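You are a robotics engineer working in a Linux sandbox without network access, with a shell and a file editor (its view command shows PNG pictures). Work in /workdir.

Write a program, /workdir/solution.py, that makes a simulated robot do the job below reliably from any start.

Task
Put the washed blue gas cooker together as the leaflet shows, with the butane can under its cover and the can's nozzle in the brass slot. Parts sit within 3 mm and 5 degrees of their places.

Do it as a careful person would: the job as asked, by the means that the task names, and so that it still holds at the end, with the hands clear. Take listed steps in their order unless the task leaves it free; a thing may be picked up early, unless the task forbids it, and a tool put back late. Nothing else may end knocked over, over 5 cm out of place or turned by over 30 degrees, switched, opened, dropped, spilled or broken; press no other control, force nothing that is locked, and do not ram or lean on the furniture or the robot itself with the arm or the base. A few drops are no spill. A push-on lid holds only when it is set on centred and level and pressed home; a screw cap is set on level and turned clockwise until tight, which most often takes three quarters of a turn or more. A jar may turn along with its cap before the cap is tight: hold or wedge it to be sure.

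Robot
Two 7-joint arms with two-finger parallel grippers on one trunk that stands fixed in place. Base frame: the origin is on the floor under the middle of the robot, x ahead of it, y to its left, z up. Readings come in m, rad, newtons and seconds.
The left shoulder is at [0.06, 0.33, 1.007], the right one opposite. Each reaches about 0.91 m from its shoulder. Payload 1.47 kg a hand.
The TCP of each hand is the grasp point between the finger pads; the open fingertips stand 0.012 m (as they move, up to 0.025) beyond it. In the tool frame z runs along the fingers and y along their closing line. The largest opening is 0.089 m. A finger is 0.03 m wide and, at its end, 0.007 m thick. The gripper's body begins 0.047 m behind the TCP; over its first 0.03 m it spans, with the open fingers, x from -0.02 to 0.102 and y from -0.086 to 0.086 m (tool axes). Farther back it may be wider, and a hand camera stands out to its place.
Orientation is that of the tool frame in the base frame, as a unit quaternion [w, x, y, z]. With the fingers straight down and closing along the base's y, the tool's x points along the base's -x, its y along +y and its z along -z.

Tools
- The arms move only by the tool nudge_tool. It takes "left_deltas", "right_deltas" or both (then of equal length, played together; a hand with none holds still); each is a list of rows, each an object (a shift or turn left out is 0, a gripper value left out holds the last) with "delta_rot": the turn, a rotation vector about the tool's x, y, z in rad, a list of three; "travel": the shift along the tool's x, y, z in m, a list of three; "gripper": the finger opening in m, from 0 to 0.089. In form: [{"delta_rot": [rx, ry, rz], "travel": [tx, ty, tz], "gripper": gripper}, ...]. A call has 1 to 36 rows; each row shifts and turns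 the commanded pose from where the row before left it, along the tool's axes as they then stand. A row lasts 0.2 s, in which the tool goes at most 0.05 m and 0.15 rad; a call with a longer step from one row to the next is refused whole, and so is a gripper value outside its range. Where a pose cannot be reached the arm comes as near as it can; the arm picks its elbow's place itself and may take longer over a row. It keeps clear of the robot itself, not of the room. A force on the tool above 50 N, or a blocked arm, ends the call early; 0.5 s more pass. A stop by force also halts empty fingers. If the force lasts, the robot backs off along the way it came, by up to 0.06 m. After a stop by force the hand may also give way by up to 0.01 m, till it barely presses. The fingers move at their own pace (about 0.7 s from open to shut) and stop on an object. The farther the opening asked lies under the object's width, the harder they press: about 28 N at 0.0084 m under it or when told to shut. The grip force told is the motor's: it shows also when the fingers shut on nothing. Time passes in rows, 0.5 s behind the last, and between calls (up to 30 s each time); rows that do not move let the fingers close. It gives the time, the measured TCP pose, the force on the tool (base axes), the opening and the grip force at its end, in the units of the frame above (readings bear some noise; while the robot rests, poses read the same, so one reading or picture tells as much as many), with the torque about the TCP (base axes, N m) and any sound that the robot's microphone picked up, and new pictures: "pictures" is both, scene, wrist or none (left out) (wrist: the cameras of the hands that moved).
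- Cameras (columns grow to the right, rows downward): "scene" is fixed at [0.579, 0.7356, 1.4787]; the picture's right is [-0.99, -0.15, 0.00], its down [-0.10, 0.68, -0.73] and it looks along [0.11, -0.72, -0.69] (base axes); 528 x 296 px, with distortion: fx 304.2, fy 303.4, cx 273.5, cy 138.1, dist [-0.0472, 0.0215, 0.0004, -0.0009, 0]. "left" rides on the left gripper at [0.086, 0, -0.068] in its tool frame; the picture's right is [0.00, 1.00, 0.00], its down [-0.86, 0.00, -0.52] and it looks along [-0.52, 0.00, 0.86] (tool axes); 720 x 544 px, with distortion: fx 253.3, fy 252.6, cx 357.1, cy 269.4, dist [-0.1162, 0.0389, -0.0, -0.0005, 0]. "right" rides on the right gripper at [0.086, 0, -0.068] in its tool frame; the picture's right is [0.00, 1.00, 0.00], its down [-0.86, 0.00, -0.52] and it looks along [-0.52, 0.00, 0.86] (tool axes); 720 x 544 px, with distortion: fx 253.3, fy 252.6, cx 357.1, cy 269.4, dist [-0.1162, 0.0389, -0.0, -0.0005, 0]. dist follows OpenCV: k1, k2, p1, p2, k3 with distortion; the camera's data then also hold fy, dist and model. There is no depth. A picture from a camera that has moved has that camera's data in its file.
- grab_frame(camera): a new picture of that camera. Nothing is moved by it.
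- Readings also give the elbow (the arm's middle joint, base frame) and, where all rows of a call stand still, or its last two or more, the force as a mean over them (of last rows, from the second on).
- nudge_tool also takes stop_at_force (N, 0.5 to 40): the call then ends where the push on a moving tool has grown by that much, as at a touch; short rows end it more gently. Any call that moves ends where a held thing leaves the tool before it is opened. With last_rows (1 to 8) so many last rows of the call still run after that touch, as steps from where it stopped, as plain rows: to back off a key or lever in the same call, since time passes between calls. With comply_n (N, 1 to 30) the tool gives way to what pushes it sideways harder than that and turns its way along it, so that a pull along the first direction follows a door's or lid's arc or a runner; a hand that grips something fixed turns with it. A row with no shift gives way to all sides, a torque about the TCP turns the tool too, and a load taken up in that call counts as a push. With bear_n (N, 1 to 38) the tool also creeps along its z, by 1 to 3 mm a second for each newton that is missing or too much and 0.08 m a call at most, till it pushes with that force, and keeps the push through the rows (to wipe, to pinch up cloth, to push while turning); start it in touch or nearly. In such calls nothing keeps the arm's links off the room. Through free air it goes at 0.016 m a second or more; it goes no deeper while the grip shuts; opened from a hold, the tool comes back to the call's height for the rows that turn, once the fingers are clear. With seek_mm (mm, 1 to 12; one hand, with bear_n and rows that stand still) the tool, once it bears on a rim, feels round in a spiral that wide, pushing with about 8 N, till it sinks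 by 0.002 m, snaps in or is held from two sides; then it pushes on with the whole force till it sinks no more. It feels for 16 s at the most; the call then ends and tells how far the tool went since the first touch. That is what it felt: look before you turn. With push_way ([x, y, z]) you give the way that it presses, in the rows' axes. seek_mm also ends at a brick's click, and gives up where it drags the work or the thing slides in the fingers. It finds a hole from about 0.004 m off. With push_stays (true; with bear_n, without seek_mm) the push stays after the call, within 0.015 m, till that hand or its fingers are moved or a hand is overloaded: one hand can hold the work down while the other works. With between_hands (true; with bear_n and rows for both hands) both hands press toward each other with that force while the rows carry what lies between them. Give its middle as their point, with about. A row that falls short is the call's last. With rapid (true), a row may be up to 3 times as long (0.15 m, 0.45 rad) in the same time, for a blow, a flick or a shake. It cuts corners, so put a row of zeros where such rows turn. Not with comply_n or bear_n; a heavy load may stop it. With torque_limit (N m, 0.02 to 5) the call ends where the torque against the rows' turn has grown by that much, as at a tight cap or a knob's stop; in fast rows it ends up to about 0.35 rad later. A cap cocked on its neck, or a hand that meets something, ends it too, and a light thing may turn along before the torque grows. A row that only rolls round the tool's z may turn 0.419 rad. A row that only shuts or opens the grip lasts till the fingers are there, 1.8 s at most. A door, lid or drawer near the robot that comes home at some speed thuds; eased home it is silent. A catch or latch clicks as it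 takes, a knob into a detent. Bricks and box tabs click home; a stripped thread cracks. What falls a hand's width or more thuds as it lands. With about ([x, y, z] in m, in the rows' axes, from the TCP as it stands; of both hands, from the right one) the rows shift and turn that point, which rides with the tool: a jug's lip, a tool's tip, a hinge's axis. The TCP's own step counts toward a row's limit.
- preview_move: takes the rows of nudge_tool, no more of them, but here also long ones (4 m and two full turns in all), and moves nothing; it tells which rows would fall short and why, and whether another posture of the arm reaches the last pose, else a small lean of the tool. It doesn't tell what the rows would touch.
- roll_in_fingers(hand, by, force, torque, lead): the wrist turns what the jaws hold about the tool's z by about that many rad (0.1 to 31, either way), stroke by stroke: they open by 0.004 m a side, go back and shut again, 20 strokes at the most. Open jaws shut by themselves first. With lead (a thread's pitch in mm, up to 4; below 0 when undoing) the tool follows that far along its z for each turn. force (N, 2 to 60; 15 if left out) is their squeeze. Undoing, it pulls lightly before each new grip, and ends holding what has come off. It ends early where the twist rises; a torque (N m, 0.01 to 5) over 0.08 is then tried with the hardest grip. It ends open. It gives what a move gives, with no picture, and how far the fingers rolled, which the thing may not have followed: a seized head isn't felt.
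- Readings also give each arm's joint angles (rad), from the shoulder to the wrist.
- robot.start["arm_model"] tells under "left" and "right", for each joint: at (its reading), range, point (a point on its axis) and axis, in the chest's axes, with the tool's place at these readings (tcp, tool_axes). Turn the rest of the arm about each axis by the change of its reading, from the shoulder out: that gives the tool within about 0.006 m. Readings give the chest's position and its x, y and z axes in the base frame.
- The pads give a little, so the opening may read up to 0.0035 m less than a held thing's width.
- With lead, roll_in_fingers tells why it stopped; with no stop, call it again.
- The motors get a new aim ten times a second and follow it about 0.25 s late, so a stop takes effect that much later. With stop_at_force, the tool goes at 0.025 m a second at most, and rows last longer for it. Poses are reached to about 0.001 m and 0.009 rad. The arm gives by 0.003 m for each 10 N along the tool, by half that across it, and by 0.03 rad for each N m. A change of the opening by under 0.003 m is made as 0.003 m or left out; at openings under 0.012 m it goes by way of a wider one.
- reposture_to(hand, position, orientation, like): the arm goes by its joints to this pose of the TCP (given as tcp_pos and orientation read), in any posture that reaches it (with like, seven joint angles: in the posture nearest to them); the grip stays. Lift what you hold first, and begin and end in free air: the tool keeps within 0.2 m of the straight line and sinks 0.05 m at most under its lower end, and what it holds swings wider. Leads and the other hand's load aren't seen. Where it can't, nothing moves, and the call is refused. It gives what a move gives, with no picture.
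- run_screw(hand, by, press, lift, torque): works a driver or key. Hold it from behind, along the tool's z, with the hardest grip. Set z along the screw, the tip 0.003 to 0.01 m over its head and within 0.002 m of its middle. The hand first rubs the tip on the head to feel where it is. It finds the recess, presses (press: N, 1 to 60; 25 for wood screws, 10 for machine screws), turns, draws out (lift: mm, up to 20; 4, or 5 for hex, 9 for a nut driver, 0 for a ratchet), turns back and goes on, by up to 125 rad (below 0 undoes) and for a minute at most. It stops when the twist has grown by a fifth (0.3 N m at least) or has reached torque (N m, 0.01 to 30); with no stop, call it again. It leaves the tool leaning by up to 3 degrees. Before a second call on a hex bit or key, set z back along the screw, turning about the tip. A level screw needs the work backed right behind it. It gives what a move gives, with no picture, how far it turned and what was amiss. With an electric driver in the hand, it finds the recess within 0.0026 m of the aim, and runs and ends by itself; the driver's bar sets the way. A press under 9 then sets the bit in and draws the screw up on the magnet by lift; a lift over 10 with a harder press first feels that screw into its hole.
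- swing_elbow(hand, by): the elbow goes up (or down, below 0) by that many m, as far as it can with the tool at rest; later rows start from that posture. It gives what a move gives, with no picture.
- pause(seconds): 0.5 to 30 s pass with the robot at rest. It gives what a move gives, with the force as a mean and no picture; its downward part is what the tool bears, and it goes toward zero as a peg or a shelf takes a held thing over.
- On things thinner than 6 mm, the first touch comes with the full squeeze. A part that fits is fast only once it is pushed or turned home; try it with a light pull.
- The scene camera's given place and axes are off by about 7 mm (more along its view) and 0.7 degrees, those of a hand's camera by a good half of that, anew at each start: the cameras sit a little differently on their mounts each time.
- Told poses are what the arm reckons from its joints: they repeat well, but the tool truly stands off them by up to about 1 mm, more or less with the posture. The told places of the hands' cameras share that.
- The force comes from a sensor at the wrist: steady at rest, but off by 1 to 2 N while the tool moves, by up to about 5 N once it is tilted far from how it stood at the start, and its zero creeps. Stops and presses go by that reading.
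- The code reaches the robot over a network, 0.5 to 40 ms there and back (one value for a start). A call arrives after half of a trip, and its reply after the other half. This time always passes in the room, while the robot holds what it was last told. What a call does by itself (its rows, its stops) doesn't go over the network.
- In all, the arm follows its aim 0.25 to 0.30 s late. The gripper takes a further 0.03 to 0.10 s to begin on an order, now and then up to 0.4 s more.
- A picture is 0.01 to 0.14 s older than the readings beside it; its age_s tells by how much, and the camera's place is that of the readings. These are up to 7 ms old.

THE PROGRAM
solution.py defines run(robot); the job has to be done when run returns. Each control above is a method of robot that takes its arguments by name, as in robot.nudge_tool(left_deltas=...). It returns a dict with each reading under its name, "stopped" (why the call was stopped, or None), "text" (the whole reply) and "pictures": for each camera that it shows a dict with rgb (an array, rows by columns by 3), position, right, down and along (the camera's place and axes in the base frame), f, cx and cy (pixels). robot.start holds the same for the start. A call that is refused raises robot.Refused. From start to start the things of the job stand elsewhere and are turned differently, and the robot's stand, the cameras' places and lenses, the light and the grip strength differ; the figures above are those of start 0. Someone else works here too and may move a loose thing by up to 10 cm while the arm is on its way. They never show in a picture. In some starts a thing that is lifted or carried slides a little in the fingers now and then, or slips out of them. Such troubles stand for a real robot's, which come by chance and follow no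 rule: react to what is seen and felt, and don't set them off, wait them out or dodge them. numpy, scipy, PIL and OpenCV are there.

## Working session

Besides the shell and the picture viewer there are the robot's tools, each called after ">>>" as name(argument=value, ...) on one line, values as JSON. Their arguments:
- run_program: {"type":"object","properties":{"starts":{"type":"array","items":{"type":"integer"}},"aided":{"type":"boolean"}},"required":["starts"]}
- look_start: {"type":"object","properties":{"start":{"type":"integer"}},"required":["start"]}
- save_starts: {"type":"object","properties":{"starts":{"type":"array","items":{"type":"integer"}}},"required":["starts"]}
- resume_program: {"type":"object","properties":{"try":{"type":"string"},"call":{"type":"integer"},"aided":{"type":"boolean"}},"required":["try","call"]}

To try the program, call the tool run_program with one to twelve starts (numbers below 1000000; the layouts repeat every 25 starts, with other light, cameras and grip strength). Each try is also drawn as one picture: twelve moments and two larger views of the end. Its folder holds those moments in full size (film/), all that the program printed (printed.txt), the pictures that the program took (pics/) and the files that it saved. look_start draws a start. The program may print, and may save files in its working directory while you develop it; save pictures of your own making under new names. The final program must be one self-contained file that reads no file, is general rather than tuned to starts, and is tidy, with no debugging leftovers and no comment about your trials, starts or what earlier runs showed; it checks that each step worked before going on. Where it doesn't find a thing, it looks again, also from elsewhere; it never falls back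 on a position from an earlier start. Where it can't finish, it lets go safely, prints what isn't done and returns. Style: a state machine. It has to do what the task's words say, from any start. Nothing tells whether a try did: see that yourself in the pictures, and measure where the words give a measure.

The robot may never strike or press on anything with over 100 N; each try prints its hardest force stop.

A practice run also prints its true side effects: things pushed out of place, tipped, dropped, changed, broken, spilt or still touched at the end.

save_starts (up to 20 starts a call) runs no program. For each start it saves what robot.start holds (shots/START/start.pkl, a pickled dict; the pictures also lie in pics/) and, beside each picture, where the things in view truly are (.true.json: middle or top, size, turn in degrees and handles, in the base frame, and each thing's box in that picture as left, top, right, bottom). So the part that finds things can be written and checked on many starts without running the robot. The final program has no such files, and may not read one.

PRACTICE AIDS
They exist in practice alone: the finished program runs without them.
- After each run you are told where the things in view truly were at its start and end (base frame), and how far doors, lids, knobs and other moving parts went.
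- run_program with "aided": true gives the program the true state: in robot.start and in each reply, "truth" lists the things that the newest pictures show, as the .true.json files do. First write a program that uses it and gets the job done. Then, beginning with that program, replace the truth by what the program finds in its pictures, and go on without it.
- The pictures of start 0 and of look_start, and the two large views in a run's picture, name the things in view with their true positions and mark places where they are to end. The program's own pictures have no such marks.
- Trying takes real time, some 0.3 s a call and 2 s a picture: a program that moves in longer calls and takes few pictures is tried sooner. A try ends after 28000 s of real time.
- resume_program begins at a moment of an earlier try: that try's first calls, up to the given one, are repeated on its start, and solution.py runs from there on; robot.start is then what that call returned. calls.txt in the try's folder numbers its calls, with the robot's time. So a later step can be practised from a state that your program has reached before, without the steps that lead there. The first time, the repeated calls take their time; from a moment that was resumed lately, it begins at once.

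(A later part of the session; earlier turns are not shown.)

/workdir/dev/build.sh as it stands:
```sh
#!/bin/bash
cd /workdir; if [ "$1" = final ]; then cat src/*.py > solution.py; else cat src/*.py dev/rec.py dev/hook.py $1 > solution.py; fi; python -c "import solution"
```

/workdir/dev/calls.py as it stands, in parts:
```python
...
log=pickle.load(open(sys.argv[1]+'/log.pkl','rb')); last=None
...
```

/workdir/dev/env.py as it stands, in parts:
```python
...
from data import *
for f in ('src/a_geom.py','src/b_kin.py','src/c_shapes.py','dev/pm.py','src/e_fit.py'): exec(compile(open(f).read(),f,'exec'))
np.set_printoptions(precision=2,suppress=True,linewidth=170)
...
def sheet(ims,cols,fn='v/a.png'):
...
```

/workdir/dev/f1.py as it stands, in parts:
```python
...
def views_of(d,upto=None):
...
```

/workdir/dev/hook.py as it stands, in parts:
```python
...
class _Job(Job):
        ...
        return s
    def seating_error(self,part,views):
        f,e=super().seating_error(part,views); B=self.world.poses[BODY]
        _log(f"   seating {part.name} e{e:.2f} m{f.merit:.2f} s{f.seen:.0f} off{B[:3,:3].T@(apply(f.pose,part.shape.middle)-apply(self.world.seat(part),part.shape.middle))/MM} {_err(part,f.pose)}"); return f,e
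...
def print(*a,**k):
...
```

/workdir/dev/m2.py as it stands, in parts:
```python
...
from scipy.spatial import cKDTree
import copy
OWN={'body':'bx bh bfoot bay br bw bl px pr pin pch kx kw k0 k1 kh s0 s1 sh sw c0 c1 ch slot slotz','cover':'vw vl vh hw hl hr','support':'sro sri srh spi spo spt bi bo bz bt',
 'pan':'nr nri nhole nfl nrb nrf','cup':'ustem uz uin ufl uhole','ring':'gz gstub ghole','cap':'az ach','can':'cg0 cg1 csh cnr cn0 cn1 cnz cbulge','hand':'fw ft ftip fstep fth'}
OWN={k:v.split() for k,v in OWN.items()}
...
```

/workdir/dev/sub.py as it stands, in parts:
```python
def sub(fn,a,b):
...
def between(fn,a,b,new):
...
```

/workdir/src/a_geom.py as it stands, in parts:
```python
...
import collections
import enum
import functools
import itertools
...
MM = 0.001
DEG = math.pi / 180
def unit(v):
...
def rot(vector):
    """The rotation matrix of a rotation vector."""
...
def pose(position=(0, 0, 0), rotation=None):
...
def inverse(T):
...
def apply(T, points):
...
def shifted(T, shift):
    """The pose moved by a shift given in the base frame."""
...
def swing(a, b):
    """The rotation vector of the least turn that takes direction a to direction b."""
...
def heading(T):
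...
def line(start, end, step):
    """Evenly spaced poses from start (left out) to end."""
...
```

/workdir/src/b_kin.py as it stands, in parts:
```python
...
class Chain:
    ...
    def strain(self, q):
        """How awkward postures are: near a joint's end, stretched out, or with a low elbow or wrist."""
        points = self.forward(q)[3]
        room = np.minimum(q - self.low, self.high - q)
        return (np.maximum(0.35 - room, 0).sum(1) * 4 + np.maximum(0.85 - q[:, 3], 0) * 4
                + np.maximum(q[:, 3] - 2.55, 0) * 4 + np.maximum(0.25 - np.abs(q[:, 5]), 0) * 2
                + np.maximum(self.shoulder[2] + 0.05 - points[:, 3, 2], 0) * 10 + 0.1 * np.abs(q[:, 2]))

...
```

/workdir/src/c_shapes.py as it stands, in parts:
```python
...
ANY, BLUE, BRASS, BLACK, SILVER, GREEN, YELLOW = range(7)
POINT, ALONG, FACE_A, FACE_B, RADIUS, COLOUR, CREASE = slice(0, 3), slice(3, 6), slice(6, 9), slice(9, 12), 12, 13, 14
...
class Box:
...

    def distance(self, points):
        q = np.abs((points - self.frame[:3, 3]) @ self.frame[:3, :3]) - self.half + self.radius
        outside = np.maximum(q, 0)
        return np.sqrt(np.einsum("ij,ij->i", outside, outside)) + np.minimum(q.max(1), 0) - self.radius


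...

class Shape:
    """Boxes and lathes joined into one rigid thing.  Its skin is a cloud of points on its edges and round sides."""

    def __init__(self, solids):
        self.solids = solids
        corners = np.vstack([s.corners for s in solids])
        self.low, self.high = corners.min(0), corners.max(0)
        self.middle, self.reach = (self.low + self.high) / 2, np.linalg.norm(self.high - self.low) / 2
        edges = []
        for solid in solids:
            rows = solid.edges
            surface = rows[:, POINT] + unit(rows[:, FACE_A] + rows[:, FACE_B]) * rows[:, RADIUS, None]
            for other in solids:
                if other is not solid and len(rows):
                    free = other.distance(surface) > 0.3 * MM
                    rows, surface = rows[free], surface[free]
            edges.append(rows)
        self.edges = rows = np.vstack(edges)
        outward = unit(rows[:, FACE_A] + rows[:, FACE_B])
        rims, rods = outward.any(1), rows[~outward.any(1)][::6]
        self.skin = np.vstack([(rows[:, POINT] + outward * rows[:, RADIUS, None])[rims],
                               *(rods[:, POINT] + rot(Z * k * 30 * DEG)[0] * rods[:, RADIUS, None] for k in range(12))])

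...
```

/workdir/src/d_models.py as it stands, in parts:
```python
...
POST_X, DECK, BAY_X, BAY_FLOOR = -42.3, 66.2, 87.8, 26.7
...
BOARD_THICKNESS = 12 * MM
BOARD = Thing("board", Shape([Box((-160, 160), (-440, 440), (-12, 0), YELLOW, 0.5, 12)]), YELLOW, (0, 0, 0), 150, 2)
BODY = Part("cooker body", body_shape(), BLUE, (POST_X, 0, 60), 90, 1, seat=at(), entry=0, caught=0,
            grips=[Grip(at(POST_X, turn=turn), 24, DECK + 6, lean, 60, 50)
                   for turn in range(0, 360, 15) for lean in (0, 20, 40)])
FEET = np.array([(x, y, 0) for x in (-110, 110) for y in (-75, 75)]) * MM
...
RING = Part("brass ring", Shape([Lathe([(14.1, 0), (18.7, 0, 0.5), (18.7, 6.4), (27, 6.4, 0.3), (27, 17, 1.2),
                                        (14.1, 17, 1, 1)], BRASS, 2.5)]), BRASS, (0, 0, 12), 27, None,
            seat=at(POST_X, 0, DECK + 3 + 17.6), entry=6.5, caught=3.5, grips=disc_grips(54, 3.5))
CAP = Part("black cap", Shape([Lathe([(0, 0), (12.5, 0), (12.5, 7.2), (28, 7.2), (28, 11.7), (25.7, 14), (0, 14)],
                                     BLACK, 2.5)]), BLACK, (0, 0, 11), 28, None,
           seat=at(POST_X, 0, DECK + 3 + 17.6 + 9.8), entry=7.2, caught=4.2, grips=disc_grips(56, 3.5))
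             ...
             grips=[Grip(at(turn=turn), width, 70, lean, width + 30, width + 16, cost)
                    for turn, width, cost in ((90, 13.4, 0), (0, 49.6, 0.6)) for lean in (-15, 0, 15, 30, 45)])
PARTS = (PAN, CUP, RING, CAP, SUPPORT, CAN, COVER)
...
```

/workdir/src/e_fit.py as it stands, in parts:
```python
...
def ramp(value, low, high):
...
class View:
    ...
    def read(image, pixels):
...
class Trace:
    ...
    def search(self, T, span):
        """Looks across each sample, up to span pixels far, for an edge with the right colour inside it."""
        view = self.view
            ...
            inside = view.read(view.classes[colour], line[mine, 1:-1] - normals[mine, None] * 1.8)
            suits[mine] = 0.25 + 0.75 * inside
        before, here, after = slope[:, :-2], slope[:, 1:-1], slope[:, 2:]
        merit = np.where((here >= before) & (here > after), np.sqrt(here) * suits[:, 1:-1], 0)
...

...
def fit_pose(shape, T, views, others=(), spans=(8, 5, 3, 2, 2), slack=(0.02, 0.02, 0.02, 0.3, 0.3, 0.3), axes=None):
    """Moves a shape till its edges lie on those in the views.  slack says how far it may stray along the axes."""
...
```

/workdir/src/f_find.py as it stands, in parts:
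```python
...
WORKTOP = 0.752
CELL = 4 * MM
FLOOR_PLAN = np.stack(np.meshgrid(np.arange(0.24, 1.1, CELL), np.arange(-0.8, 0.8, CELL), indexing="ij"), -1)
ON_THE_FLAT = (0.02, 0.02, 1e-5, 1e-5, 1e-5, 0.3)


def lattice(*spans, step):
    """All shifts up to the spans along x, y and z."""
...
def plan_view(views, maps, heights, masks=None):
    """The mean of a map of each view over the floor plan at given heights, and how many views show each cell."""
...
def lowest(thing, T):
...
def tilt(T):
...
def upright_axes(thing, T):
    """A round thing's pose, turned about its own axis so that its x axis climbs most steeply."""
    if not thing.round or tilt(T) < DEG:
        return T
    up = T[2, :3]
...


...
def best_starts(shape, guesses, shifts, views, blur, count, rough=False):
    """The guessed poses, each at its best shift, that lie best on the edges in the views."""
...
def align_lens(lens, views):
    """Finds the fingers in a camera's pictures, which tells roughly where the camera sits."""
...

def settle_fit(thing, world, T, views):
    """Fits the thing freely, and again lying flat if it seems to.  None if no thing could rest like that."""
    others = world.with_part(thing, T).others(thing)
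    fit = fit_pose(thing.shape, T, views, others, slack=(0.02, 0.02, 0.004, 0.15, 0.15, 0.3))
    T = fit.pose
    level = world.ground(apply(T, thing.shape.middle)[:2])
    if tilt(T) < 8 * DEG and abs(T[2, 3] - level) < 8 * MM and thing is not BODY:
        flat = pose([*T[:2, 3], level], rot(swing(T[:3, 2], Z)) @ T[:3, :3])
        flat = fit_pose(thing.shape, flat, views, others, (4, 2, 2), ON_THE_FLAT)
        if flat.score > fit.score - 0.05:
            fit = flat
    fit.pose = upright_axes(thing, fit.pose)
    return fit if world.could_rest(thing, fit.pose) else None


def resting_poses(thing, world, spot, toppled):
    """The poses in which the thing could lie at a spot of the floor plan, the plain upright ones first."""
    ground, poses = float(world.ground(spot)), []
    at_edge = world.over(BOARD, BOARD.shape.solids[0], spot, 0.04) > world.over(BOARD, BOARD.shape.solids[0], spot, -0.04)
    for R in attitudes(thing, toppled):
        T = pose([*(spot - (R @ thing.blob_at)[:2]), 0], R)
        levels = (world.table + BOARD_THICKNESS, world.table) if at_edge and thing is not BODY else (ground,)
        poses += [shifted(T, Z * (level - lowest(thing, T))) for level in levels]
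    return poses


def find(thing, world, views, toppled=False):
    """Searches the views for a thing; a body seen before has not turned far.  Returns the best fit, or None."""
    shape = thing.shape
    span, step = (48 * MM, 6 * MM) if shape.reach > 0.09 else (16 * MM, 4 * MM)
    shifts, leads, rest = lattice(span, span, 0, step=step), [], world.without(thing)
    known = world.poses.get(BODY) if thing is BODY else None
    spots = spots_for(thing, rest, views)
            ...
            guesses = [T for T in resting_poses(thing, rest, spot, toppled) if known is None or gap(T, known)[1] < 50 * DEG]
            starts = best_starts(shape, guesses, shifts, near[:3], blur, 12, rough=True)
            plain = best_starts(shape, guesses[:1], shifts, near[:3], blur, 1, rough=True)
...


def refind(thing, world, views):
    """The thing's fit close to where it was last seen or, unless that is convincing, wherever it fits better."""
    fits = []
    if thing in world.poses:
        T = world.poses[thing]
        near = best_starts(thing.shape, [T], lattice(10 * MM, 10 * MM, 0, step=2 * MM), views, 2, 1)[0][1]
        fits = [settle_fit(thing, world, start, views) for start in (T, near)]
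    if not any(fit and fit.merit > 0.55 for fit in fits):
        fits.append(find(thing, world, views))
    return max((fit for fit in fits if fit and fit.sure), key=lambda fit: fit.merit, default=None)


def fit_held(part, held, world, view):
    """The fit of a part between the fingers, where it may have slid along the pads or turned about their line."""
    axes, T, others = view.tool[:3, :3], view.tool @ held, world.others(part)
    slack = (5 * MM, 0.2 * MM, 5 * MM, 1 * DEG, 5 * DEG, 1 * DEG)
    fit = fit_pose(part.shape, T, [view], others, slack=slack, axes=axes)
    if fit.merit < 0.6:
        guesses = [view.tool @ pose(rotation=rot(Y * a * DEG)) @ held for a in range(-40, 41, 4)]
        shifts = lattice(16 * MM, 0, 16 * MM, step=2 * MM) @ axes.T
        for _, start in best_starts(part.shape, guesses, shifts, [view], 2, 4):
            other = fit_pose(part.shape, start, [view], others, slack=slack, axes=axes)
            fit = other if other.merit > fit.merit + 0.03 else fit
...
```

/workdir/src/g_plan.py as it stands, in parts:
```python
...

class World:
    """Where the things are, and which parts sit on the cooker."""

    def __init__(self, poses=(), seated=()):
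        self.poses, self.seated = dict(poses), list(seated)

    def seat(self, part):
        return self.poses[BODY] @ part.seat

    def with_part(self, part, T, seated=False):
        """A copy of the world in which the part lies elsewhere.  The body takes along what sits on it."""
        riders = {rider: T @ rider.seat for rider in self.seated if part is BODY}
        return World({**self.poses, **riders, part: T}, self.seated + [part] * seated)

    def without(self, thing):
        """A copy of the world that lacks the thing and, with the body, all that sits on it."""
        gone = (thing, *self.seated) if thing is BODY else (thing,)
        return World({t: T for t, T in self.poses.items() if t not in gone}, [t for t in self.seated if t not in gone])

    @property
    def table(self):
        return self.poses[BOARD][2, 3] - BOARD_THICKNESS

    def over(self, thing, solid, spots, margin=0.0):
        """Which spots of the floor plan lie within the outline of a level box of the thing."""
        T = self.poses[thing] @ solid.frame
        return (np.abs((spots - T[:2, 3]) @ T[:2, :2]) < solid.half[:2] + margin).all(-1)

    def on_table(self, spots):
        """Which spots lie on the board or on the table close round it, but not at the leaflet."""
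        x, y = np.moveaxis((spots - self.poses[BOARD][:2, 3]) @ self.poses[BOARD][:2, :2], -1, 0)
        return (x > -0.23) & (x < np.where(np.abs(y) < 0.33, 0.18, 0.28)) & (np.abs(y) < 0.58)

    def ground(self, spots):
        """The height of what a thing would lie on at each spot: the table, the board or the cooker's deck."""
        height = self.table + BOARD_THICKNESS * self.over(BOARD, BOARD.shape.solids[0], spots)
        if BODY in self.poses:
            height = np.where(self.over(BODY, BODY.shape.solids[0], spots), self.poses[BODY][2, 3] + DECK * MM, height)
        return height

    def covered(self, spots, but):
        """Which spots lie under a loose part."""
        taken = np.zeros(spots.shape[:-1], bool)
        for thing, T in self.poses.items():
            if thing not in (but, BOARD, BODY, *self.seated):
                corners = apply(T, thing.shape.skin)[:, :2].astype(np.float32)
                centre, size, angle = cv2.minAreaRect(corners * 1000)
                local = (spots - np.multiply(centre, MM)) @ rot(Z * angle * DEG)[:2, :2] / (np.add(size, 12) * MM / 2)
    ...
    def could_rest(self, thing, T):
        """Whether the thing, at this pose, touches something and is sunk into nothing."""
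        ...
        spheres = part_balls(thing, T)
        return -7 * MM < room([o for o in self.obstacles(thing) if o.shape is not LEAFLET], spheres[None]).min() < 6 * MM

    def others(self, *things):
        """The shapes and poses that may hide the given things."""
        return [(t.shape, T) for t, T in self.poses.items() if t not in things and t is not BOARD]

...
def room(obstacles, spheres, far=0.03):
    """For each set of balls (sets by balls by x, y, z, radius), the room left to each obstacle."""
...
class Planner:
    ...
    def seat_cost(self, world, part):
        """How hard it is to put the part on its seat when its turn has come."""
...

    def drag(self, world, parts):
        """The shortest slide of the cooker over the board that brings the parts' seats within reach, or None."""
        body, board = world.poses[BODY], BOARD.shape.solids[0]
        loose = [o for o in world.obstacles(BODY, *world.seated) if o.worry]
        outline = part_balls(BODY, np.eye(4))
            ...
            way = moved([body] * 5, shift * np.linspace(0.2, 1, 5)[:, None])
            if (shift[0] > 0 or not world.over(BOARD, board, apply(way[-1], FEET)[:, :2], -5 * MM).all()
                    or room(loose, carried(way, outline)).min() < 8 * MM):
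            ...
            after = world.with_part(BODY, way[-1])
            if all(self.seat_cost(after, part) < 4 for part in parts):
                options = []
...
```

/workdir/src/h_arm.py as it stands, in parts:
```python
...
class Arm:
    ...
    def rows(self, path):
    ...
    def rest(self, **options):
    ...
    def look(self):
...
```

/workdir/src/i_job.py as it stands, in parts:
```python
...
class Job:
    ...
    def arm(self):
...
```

```bash
cd /workdir && ls runs/012_start29/pics | grep png | tr '\n' ' '; echo; ls runs/012_start31/pics | grep png | tr '\n' ' '; echo; python dev/calls.py runs/012_start29 216 220; python - <<'EOF'
import pickle,numpy as np
for d,a,b in (('27',207,217),('30',170,178),('31',116,123),('31',286,293)):
    l=pickle.load(open(f'/workdir/runs/012_start{d}/log.pkl','rb'))
    for n in range(a+1,b+1):
        name,kw,r=l[n]; h='left' if 'left_deltas' in kw else 'right'
        print(d,n,len(kw[h+'_deltas']),np.round(np.array(r[h+'_tcp_pos'])*1000,1),r[h+'_force'],r[h+'_ft_torque'],'STOP' if r['stopped'] else '')
EOF
```

```text
000_left.png 000_right.png 000_scene.png 004_left.png 006_left.png 009_left.png 013_right.png 016_right.png 019_right.png 024_left.png 035_left.png 040_left.png 042_left.png 054_left.png 058_left.png 068_left.png 072_left.png 075_left.png 085_left.png 090_left.png 100_left.png 104_left.png 107_left.png 117_left.png 122_left.png 131_left.png 134_left.png 137_left.png 149_left.png 155_right.png 164_right.png 169_right.png 171_right.png 181_right.png 188_left.png 197_left.png 203_left.png 205_left.png 207_left.png 209_left.png 220_left.png 231_left.png 244_left.png 264_left.png 267_left.png 271_left.png 274_left.png 277_left.png 280_left.png 283_left.png 289_right.png 293_right.png 297_right.png 301_right.png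 307_left.png 311_left.png 316_right.png 319_right.png 325_left.png 328_left.png 331_left.png 335_left.png 339_left.png 342_left.png 345_left.png 350_right.png 355_right.png 358_right.png 361_right.png 366_left.png 370_left.png 375_right.png 378_right.png 385_left.png 388_left.png 391_left.png 394_left.png 397_left.png 401_left.png 404_left.png 409_right.png 413_right.png 417_right.png 421_right.png 426_left.png 429_left.png 434_right.png 437_right.png 
000_left.png 000_right.png 000_scene.png 004_left.png 006_left.png 009_left.png 013_right.png 016_right.png 018_right.png 026_right.png 042_right.png 049_left.png 059_left.png 064_left.png 067_left.png 080_left.png 084_left.png 093_left.png 098_left.png 100_left.png 112_left.png 124_left.png 128_left.png 137_left.png 140_left.png 142_left.png 157_left.png 161_left.png 170_left.png 173_left.png 176_left.png 186_left.png 191_right.png 200_right.png 206_right.png 208_right.png 218_right.png 224_left.png 232_left.png 239_left.png 248_left.png 254_left.png 263_left.png 268_left.png 270_left.png 282_left.png 288_right.png 297_right.png 302_right.png 306_right.png 308_right.png 318_right.png 322_right.png 325_right.png 328_right.png 338_right.png 353_right.png 359_left.png 362_left.png 
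216 386.9 l 10 cmd [ -0.1   0.  -13.6] [0.  0.  0.1] miss [ 0.3  0.4 13.1] [ 0.1 -0.   0. ] F [-1.2, 0.7, 0.2] 55.2 27.2 STOP 
217 388.2 l 1 cmd [0. 0. 0.] [0. 0. 0.] miss [-0.2 -0.5  0.5] [-0.1 -0.  -0.1] F [-1.3, -0.3, 2.4] 57.6 0.0  
218 389.2 l 2 cmd [0. 0. 0.] [0. 0. 0.] miss [ 0.   0.1 -0.2] [0. 0. 0.] F [-1.1, -0.2, 3.0] 57.6 0.0  
219 390.7 l 16 cmd [-0.   0.1 80. ] [0. 0. 0.] miss [ -1.1   3.1 -61.2] [ 0.4 -0.   0.3] F [-1.1, 4.0, -0.1] 58.8 2.1  
220 391.7 l 2 cmd [0. 0. 0.] [0. 0. 0.] miss [0. 0. 0.] [0. 0. 0.] F [-0.9, 4.0, 0.0] 58.8 1.8  
27 208 2 [639.2 -62.1 936.2] [0.6, -0.3, -2.6] [0.03, 0.0, -0.01] 
27 209 2 [639.  -62.  937.2] [-0.2, 0.2, -1.7] [-0.05, -0.04, -0.01] 
27 210 36 [638.9 -61.6 920.3] [-0.1, -0.2, -0.6] [-0.05, -0.01, 0.0] STOP
27 211 1 [639.4 -62.6 921.4] [-0.1, 0.0, -0.7] [-0.09, -0.04, 0.0] 
27 212 36 [639.1 -62.8 920.4] [0.0, 0.0, -1.0] [-0.19, -0.07, 0.01] STOP
27 213 1 [639.  -62.8 920.8] [-0.1, -0.2, -2.0] [0.02, -0.03, 0.01] 
27 214 36 [639.5 -63.1 918.9] [-0.3, -0.3, -1.8] [-0.16, -0.08, 0.0] STOP
27 215 1 [639.4 -62.9 920.1] [-0.4, 0.0, -2.2] [-0.01, -0.06, 0.01] 
27 216 35 [639.8 -62.1 918.7] [-0.2, 0.0, -0.9] [-0.13, -0.09, 0.02] STOP
27 217 5 [639.2 -62.3 943.3] [-0.3, 0.1, -2.0] [-0.04, -0.06, 0.0] 
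30 171 2 [655.7 -69.7 885.7] [-0.1, 0.2, -1.2] [-0.04, -0.01, 0.02] 
30 172 2 [655.7 -69.7 885.8] [-0.1, 0.1, -1.1] [-0.02, -0.01, 0.01] 
30 173 11 [655.9 -69.9 883.6] [-0.1, -0.3, 0.5] [0.0, -0.03, 0.03] STOP
30 174 1 [655.9 -69.9 883.7] [-0.4, -0.3, -1.0] [0.03, -0.06, 0.03] 
30 175 10 [656.3 -70.2 883.5] [-0.2, -0.2, 0.2] [-0.01, -0.03, 0.02] STOP
30 176 1 [655.2 -70.1 883.6] [-0.3, -0.1, -1.0] [0.01, -0.04, 0.03] 
30 177 10 [656.6 -70.5 883.5] [-0.1, -0.2, 0.1] [-0.02, -0.04, 0.02] STOP
30 178 2 [655.3 -70.6 891.9] [-0.4, -0.1, -1.1] [0.0, -0.05, 0.01] 
31 117 2 [622.9  36.2 875.6] [0.3, 0.0, -1.7] [0.0, 0.05, 0.01] 
31 118 2 [623.   36.3 875.7] [0.4, -0.1, -1.7] [0.01, 0.06, 0.01] 
31 119 11 [622.7  36.8 868.4] [0.5, 0.1, -1.5] [0.0, 0.08, 0.01] STOP
31 120 1 [622.7  36.7 868.7] [0.1, 0.0, -1.6] [0.0, 0.03, 0.01] 
31 121 7 [622.6  36.5 868.1] [-0.5, 0.3, -0.8] [0.02, 0.06, 0.01] STOP
31 122 1 [622.5  37.6 868.9] [0.1, 0.0, -1.8] [0.0, 0.03, 0.01] 
31 123 7 [622.1  36.8 864.3] [0.3, 0.1, -0.3] [-0.02, 0.1, 0.01] STOP
31 287 2 [752.   36.9 936.7] [0.3, 0.4, -0.8] [-0.04, 0.07, -0.02] 
31 288 2 [751.9  37.  936.9] [0.5, 0.9, -1.0] [-0.11, 0.09, -0.06] 
31 289 36 [751.9  37.5 918.6] [0.5, 1.1, 0.1] [-0.17, 0.02, -0.03] STOP
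31 290 1 [752.2  36.8 919.8] [0.5, 0.3, -0.2] [-0.23, -0.01, -0.05] 
31 291 35 [751.8  37.4 919.5] [0.5, 0.4, 0.0] [-0.23, 0.03, -0.06] STOP
31 292 1 [752.   36.3 920.1] [0.5, 0.5, -0.1] [-0.16, 0.04, -0.04] 
31 293 36 [752.   36.9 919.5] [0.5, 0.3, 1.0] [-0.27, 0.0, -0.05] STOP
```

```bash
cd /workdir && python - <<'EOF'
import pickle,numpy as np
l=pickle.load(open(f'/workdir/runs/012_start29/log.pkl','rb'))
print({k:v for k,v in l[219][2].items() if k not in('truth','pictures','chest axes') and 'right' not in k})
EOF
python dev/mont.py v/a.png 3 0.7 runs/012_start29/pics/{104,107}_left.png runs/012_start31/pics/142_left.png runs/012_start29/pics/{197,209}_left.png runs/012_start31/pics/308_right.png
```

```text
{'stopped': None, 't': 390.7, 'left_tcp_pos': [0.6967, 0.1049, 0.8525], 'left_orientation': [0.261, 0.953, -0.035, -0.15], 'left_force': [-1.1, 4.0, -0.1], 'left_ft_torque': [0.2, -0.06, 0.07], 'left_opening': 0.0588, 'left_gripper_force': 2.1, 'left_joint angles': [0.023, 1.318, 0.595, 0.424, 0.005, 1.658, 0.178], 'left_elbow': [0.354, 0.2941, 1.0378], 'left hand out of reach, approached as far as the arm can': 'row 5 (row 5: the arm is stretched; short by 0.005 m and 0.0 rad)', "left joints allow a turn about the tool's z of": [3.316, -2.967], 'chest position': [-0.0, 0.0, 1.007]}
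```

View /workdir/v/a.png

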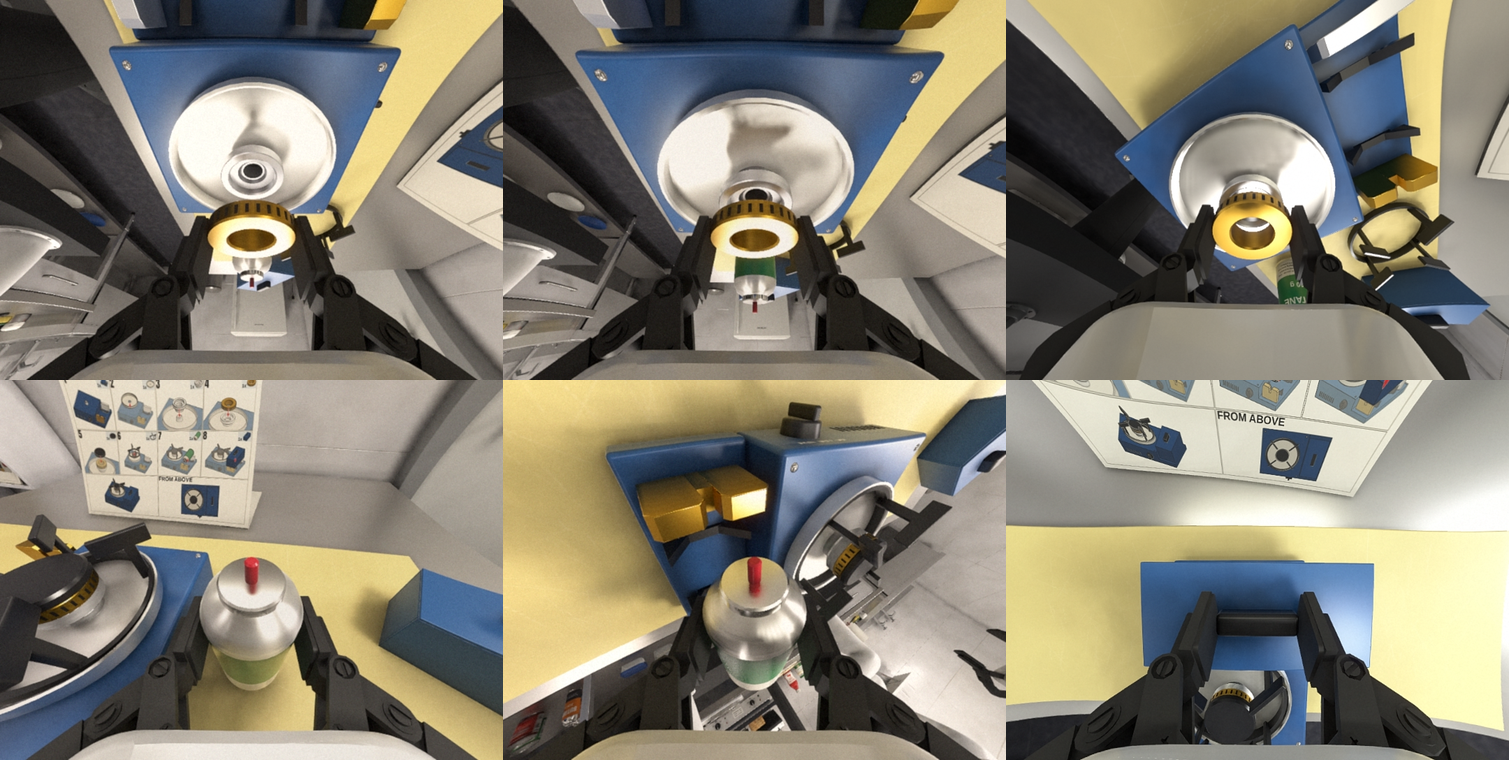

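```bash
cd /workdir && cat > /tmp/e.py <<'EOF'
exec(open('dev/sub.py').read())
sub('src/b_kin.py','np.maximum(0.85 - q[:, 3], 0) * 4','np.maximum(1.1 - q[:, 3], 0) ** 2 * 12')
sub('src/c_shapes.py','class Shape:','''class Placed:
    """A solid moved to another pose."""

    def __init__(self, solid, T):
        self.solid, self.back, self.corners, self.edges = solid, inverse(T), apply(T, solid.corners), solid.edges.copy()
        self.edges[:, POINT] = apply(T, solid.edges[:, POINT])
        for direction in (ALONG, FACE_A, FACE_B):
            self.edges[:, direction] = solid.edges[:, direction] @ T[:3, :3].T

    def distance(self, points):
        return self.solid.distance(apply(self.back, points))


class Shape:''')
between('src/c_shapes.py','        self.skin = np.vstack','    def distance(self, points):\n        return np.min','''        spokes = unit(np.cross(rods[:, ALONG], (0.6, 0.7, 0.1))) * rods[:, RADIUS, None]
        round_sides = [rods[:, POINT] + spokes * math.cos(a) + np.cross(rods[:, ALONG], spokes) * math.sin(a)
                       for a in np.arange(12) * 30 * DEG]
        self.skin = np.vstack([(rows[:, POINT] + outward * rows[:, RADIUS, None])[rims], *round_sides])

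''')
sub('src/d_models.py','(0, 49.6, 0.6)) for lean in (-15, 0, 15, 30, 45)])','(0, 49.6, 1.2)) for lean in range(-45, 61, 15)])')
sub('src/e_fit.py','''            suits[mine] = 0.25 + 0.75 * inside
''','''            glare = ramp(view.read(view.image, line[mine, 1:-1] - normals[mine, None] * 1.8).max(2), 215, 245)
            suits[mine] = 0.25 + 0.75 * np.maximum(inside, glare * (colour == BRASS))
''')
G='src/g_plan.py'
between(G,'class World:','    @property\n    def table','''class World:
    """Where the things are, and which parts sit on the cooker."""

    def __init__(self):
        self.poses, self.seated = {}, []
        self.cooker = BODY.shape    # the body and the seated parts as one shape
        self.stance = None          # how high and how level the body stands

    def seat(self, part):
        return self.poses[BODY] @ part.seat

    def shape(self, thing):
        return self.cooker if thing is BODY else thing.shape

    def set_seated(self, parts):
        back = inverse(self.poses[BODY])
        self.seated = list(parts)
        self.cooker = Shape(BODY.shape.solids + [Placed(solid, back @ self.poses[part])
                                                 for part in parts for solid in part.shape.solids])

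    def with_part(self, part, T, seated=False):
        """A copy of the world in which the part lies elsewhere.  The body takes along what sits on it."""
        other = copy.copy(self)
        riders = {rider: T @ inverse(self.poses[BODY]) @ self.poses[rider] for rider in self.seated if part is BODY}
        other.poses, other.seated = {**self.poses, **riders, part: T}, self.seated + [part] * seated
        return other

    def without(self, thing):
        """A copy of the world that lacks the thing and, with the body, all that sits on it."""
        other, gone = copy.copy(self), (thing, *self.seated) if thing is BODY else (thing,)
        other.poses = {t: T for t, T in self.poses.items() if t not in gone}
        other.seated = [t for t in self.seated if t not in gone]
        return other

''')
sub('src/a_geom.py','import enum\n','import copy\nimport enum\n')
between(G,'    def ground','    def covered','''    def ground(self, spots):
        """The height of what a thing would lie on at each spot: the table, the board, or the cooker's bay or deck."""
        height = self.table + BOARD_THICKNESS * self.over(BOARD, BOARD.shape.solids[0], spots)
        for solid, top in zip(BODY.shape.solids[1::-1] if BODY in self.poses else (), (BAY_FLOOR, DECK)):
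            height = np.where(self.over(BODY, solid, spots), self.poses[BODY][2, 3] + top * MM, height)
        return height

    def on_cooker(self, spots, margin=0.0):
        return BODY in self.poses and self.over(BODY, BODY.shape.solids[1], spots, margin)

    def squarely_on_board(self, body, margin):
        return self.over(BOARD, BOARD.shape.solids[0], apply(body, FEET)[:, :2], -margin).all()

''')
sub(G,'return -7 * MM < room(','return -4 * MM < room(')
sub(G,'''        return [(t.shape, T) for t, T in self.poses.items() if t not in things and t is not BOARD]''','''        things += tuple(self.seated) if BODY in things else ()
        return [(t.shape, T) for t, T in self.poses.items() if t not in things and t is not BOARD]''')
sub(G,'''        body, board = world.poses[BODY], BOARD.shape.solids[0]
''','''        body = world.poses[BODY]
''')
sub(G,'not world.over(BOARD, board, apply(way[-1], FEET)[:, :2], -5 * MM).all()','not world.squarely_on_board(way[-1], 5 * MM)')
sub(G,'def drag(self, world, parts):','def drag(self, world, parts, limit):')
sub(G,'self.seat_cost(after, part) < 4 for','self.seat_cost(after, part) < limit for')
F='src/f_find.py'
between(F,'def settle_fit','def resting_poses','''def settle_fit(thing, world, T, views):
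    """Fits the thing freely, and again lying flat if it seems to.  None if no thing could rest like that."""
    shape, others = world.shape(thing), world.others(thing)
    free = fit_pose(shape, T, views, others, slack=(0.02, 0.02, 0.004, 0.15, 0.15, 0.3))
    T, fits = free.pose, [free]
    middle = apply(T, thing.shape.middle)
    if thing is BODY and world.squarely_on_board(T, 3 * MM):
        fits = [fit_pose(shape, pose([*T[:2, 3], world.table + BOARD_THICKNESS], rot(Z * heading(T))),
                         views, others, (4, 2, 2), ON_THE_FLAT)]
    elif thing is not BODY and abs(T[2, 2]) > math.cos(8 * DEG):
        R = rot(swing(T[:3, 2], Z * np.sign(T[2, 2]))) @ T[:3, :3]
        for R in (R, R @ rot(X * math.pi))[:1 + (thing in (RING, CAP))]:
            flat = pose([*middle[:2], 0], R)
            flat = shifted(flat, Z * (world.ground(middle[:2]) - lowest(thing, flat)))
            if abs(apply(flat, shape.middle)[2] - middle[2]) < 10 * MM:
                fits.append(fit_pose(shape, flat, views, others, (5, 3, 2, 2), ON_THE_FLAT))
    fit = max((fit for fit in fits if world.could_rest(thing, fit.pose)),
              key=lambda fit: fit.score - 0.05 * (fit is free), default=None)
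    if fit:
        fit.pose = upright_axes(thing, fit.pose)
    return fit


''')
sub(F,'if not thing.round or tilt(T) < DEG:','if not thing.round or abs(T[2, 2]) > math.cos(DEG):')
sub(F,'''    shape = thing.shape
    span, step''','''    shape = world.shape(thing)
    span, step''')
sub(F,'''    shifts, leads, rest = lattice(span, span, 0, step=step), [], world.without(thing)
''','''    leads, rest = [], world.without(thing)
''')
sub(F,'''            starts = best_starts(shape, guesses, shifts''','''            rise = 2 * step if rest.on_cooker(spot, 0.02) else 0
            shifts = lattice(span, span, rise, step=step) + Z * rise
            starts = best_starts(shape, guesses, shifts''')
between(F,'def refind','def fit_held','''def refind(thing, world, views):
    """The thing's fit close to where it was last seen or, unless that is convincing, where it fits clearly better."""
    T, shape = world.poses[thing], world.shape(thing)
    if thing is BODY:
        stance = world.stance
        T = pose([*T[:2, 3], stance[2, 3]], rot(Z * (heading(T) - heading(stance))) @ stance[:3, :3])
        fits = [fit_pose(shape, T, views, world.others(BODY), (5, 3, 2, 2), STANDING)]
    else:
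        near = best_starts(shape, [T], lattice(10 * MM, 10 * MM, 0, step=2 * MM), views, 2, 1)[0][1]
        fits = [settle_fit(thing, world, start, views) for start in (T, near)]
    here = max((fit for fit in fits if fit and fit.sure), key=lambda fit: fit.merit, default=None)
    if here and here.merit > 0.55:
        return here
    there = find(thing, world, views)
    return there if there and (not here or there.merit > here.merit + 0.1) else here


''')
sub(F,'''ON_THE_FLAT = (0.02, 0.02, 1e-5, 1e-5, 1e-5, 0.3)
''','''ON_THE_FLAT = (0.02, 0.02, 1e-5, 1e-5, 1e-5, 0.3)
STANDING = (0.6 * MM, 0.6 * MM, 0.2 * MM, 0.06 * DEG, 0.06 * DEG, 0.25 * DEG)
''')
sub(F,'''    if fit.merit < 0.6:
        guesses = [view.tool @ pose(rotation=rot(Y * a * DEG)) @ held for a in range(-40, 41, 4)]
        shifts = lattice(16 * MM, 0, 16 * MM, step=2 * MM) @ axes.T
        for _, start in best_starts(part.shape, guesses, shifts, [view], 2, 4):
''','''    if fit.merit < 0.65:
        guesses = [view.tool @ pose(rotation=rot(Y * a * DEG)) @ held for a in range(-45, 46, 5)]
        shifts = lattice(35 * MM, 0, 35 * MM, step=2.5 * MM) @ axes.T
        for _, start in best_starts(part.shape, guesses, shifts, [view], 2, 4):
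''')
sub('dev/hook.py','''    def seating_error''','''    def look(self,arm):
        v=super().look(arm); r=arm.robot
        r.log[-1][2]['state']=dict(mount=arm.lens.mount.copy(),poses={t.name:T for t,T in self.world.poses.items()},seated=[t.name for t in self.world.seated],stance=self.world.stance,held=self.held,part=self.task and self.task.part.name)
        return v
    def seating_error''')
EOF
python /tmp/e.py
cat > /tmp/t.py <<'EOF'
exec(open('dev/f1.py').read().split("if __name__")[0])
V,L,truth=views_of('runs/012_start26',8); V=V[2:]
for h in L: align_lens(L[h],[v for v in V if v.lens is L[h]])
yellow, count = plan_view(V, [view.classes[YELLOW] for view in V], WORKTOP)
inner = cv2.blur(yellow, (int(0.32 / CELL), int(0.88 / CELL))[::-1])
centre = FLOOR_PLAN.reshape(-1, 2)[inner.argmax()]; print(centre,inner.max())
guesses = [pose([*centre, WORKTOP], rot(Z * a * DEG)) for a in np.arange(-12, 12.1, 1.5)]
starts = best_starts(BOARD.shape, guesses, lattice(0.06, 0.12, 0, step=6 * MM), V, 3, 2)
for s,T in starts:
    f=fit_pose(BOARD.shape, T, V, slack=ON_THE_FLAT); print(s,T[:3,3],f.pose[:3,3],f.score,f.seen)
sheet([cv2.resize(np.clip(v.image,0,255).astype(np.uint8),(480,363)) for v in V]+[cv2.resize(np.dstack([v.classes[YELLOW]*255]*3).astype(np.uint8),(480,363)) for v in V[:3]],3)
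EOF
python /tmp/t.py
```

```text
[0.712 0.092] 0.6310662
7.291353947648523 [0.658 0.092 0.752] [0.659 0.091 0.752] 0.16731338125509349 727.0
5.4296696507922295 [0.658 0.086 0.752] [0.659 0.091 0.752] 0.16411535326085178 726.0
```

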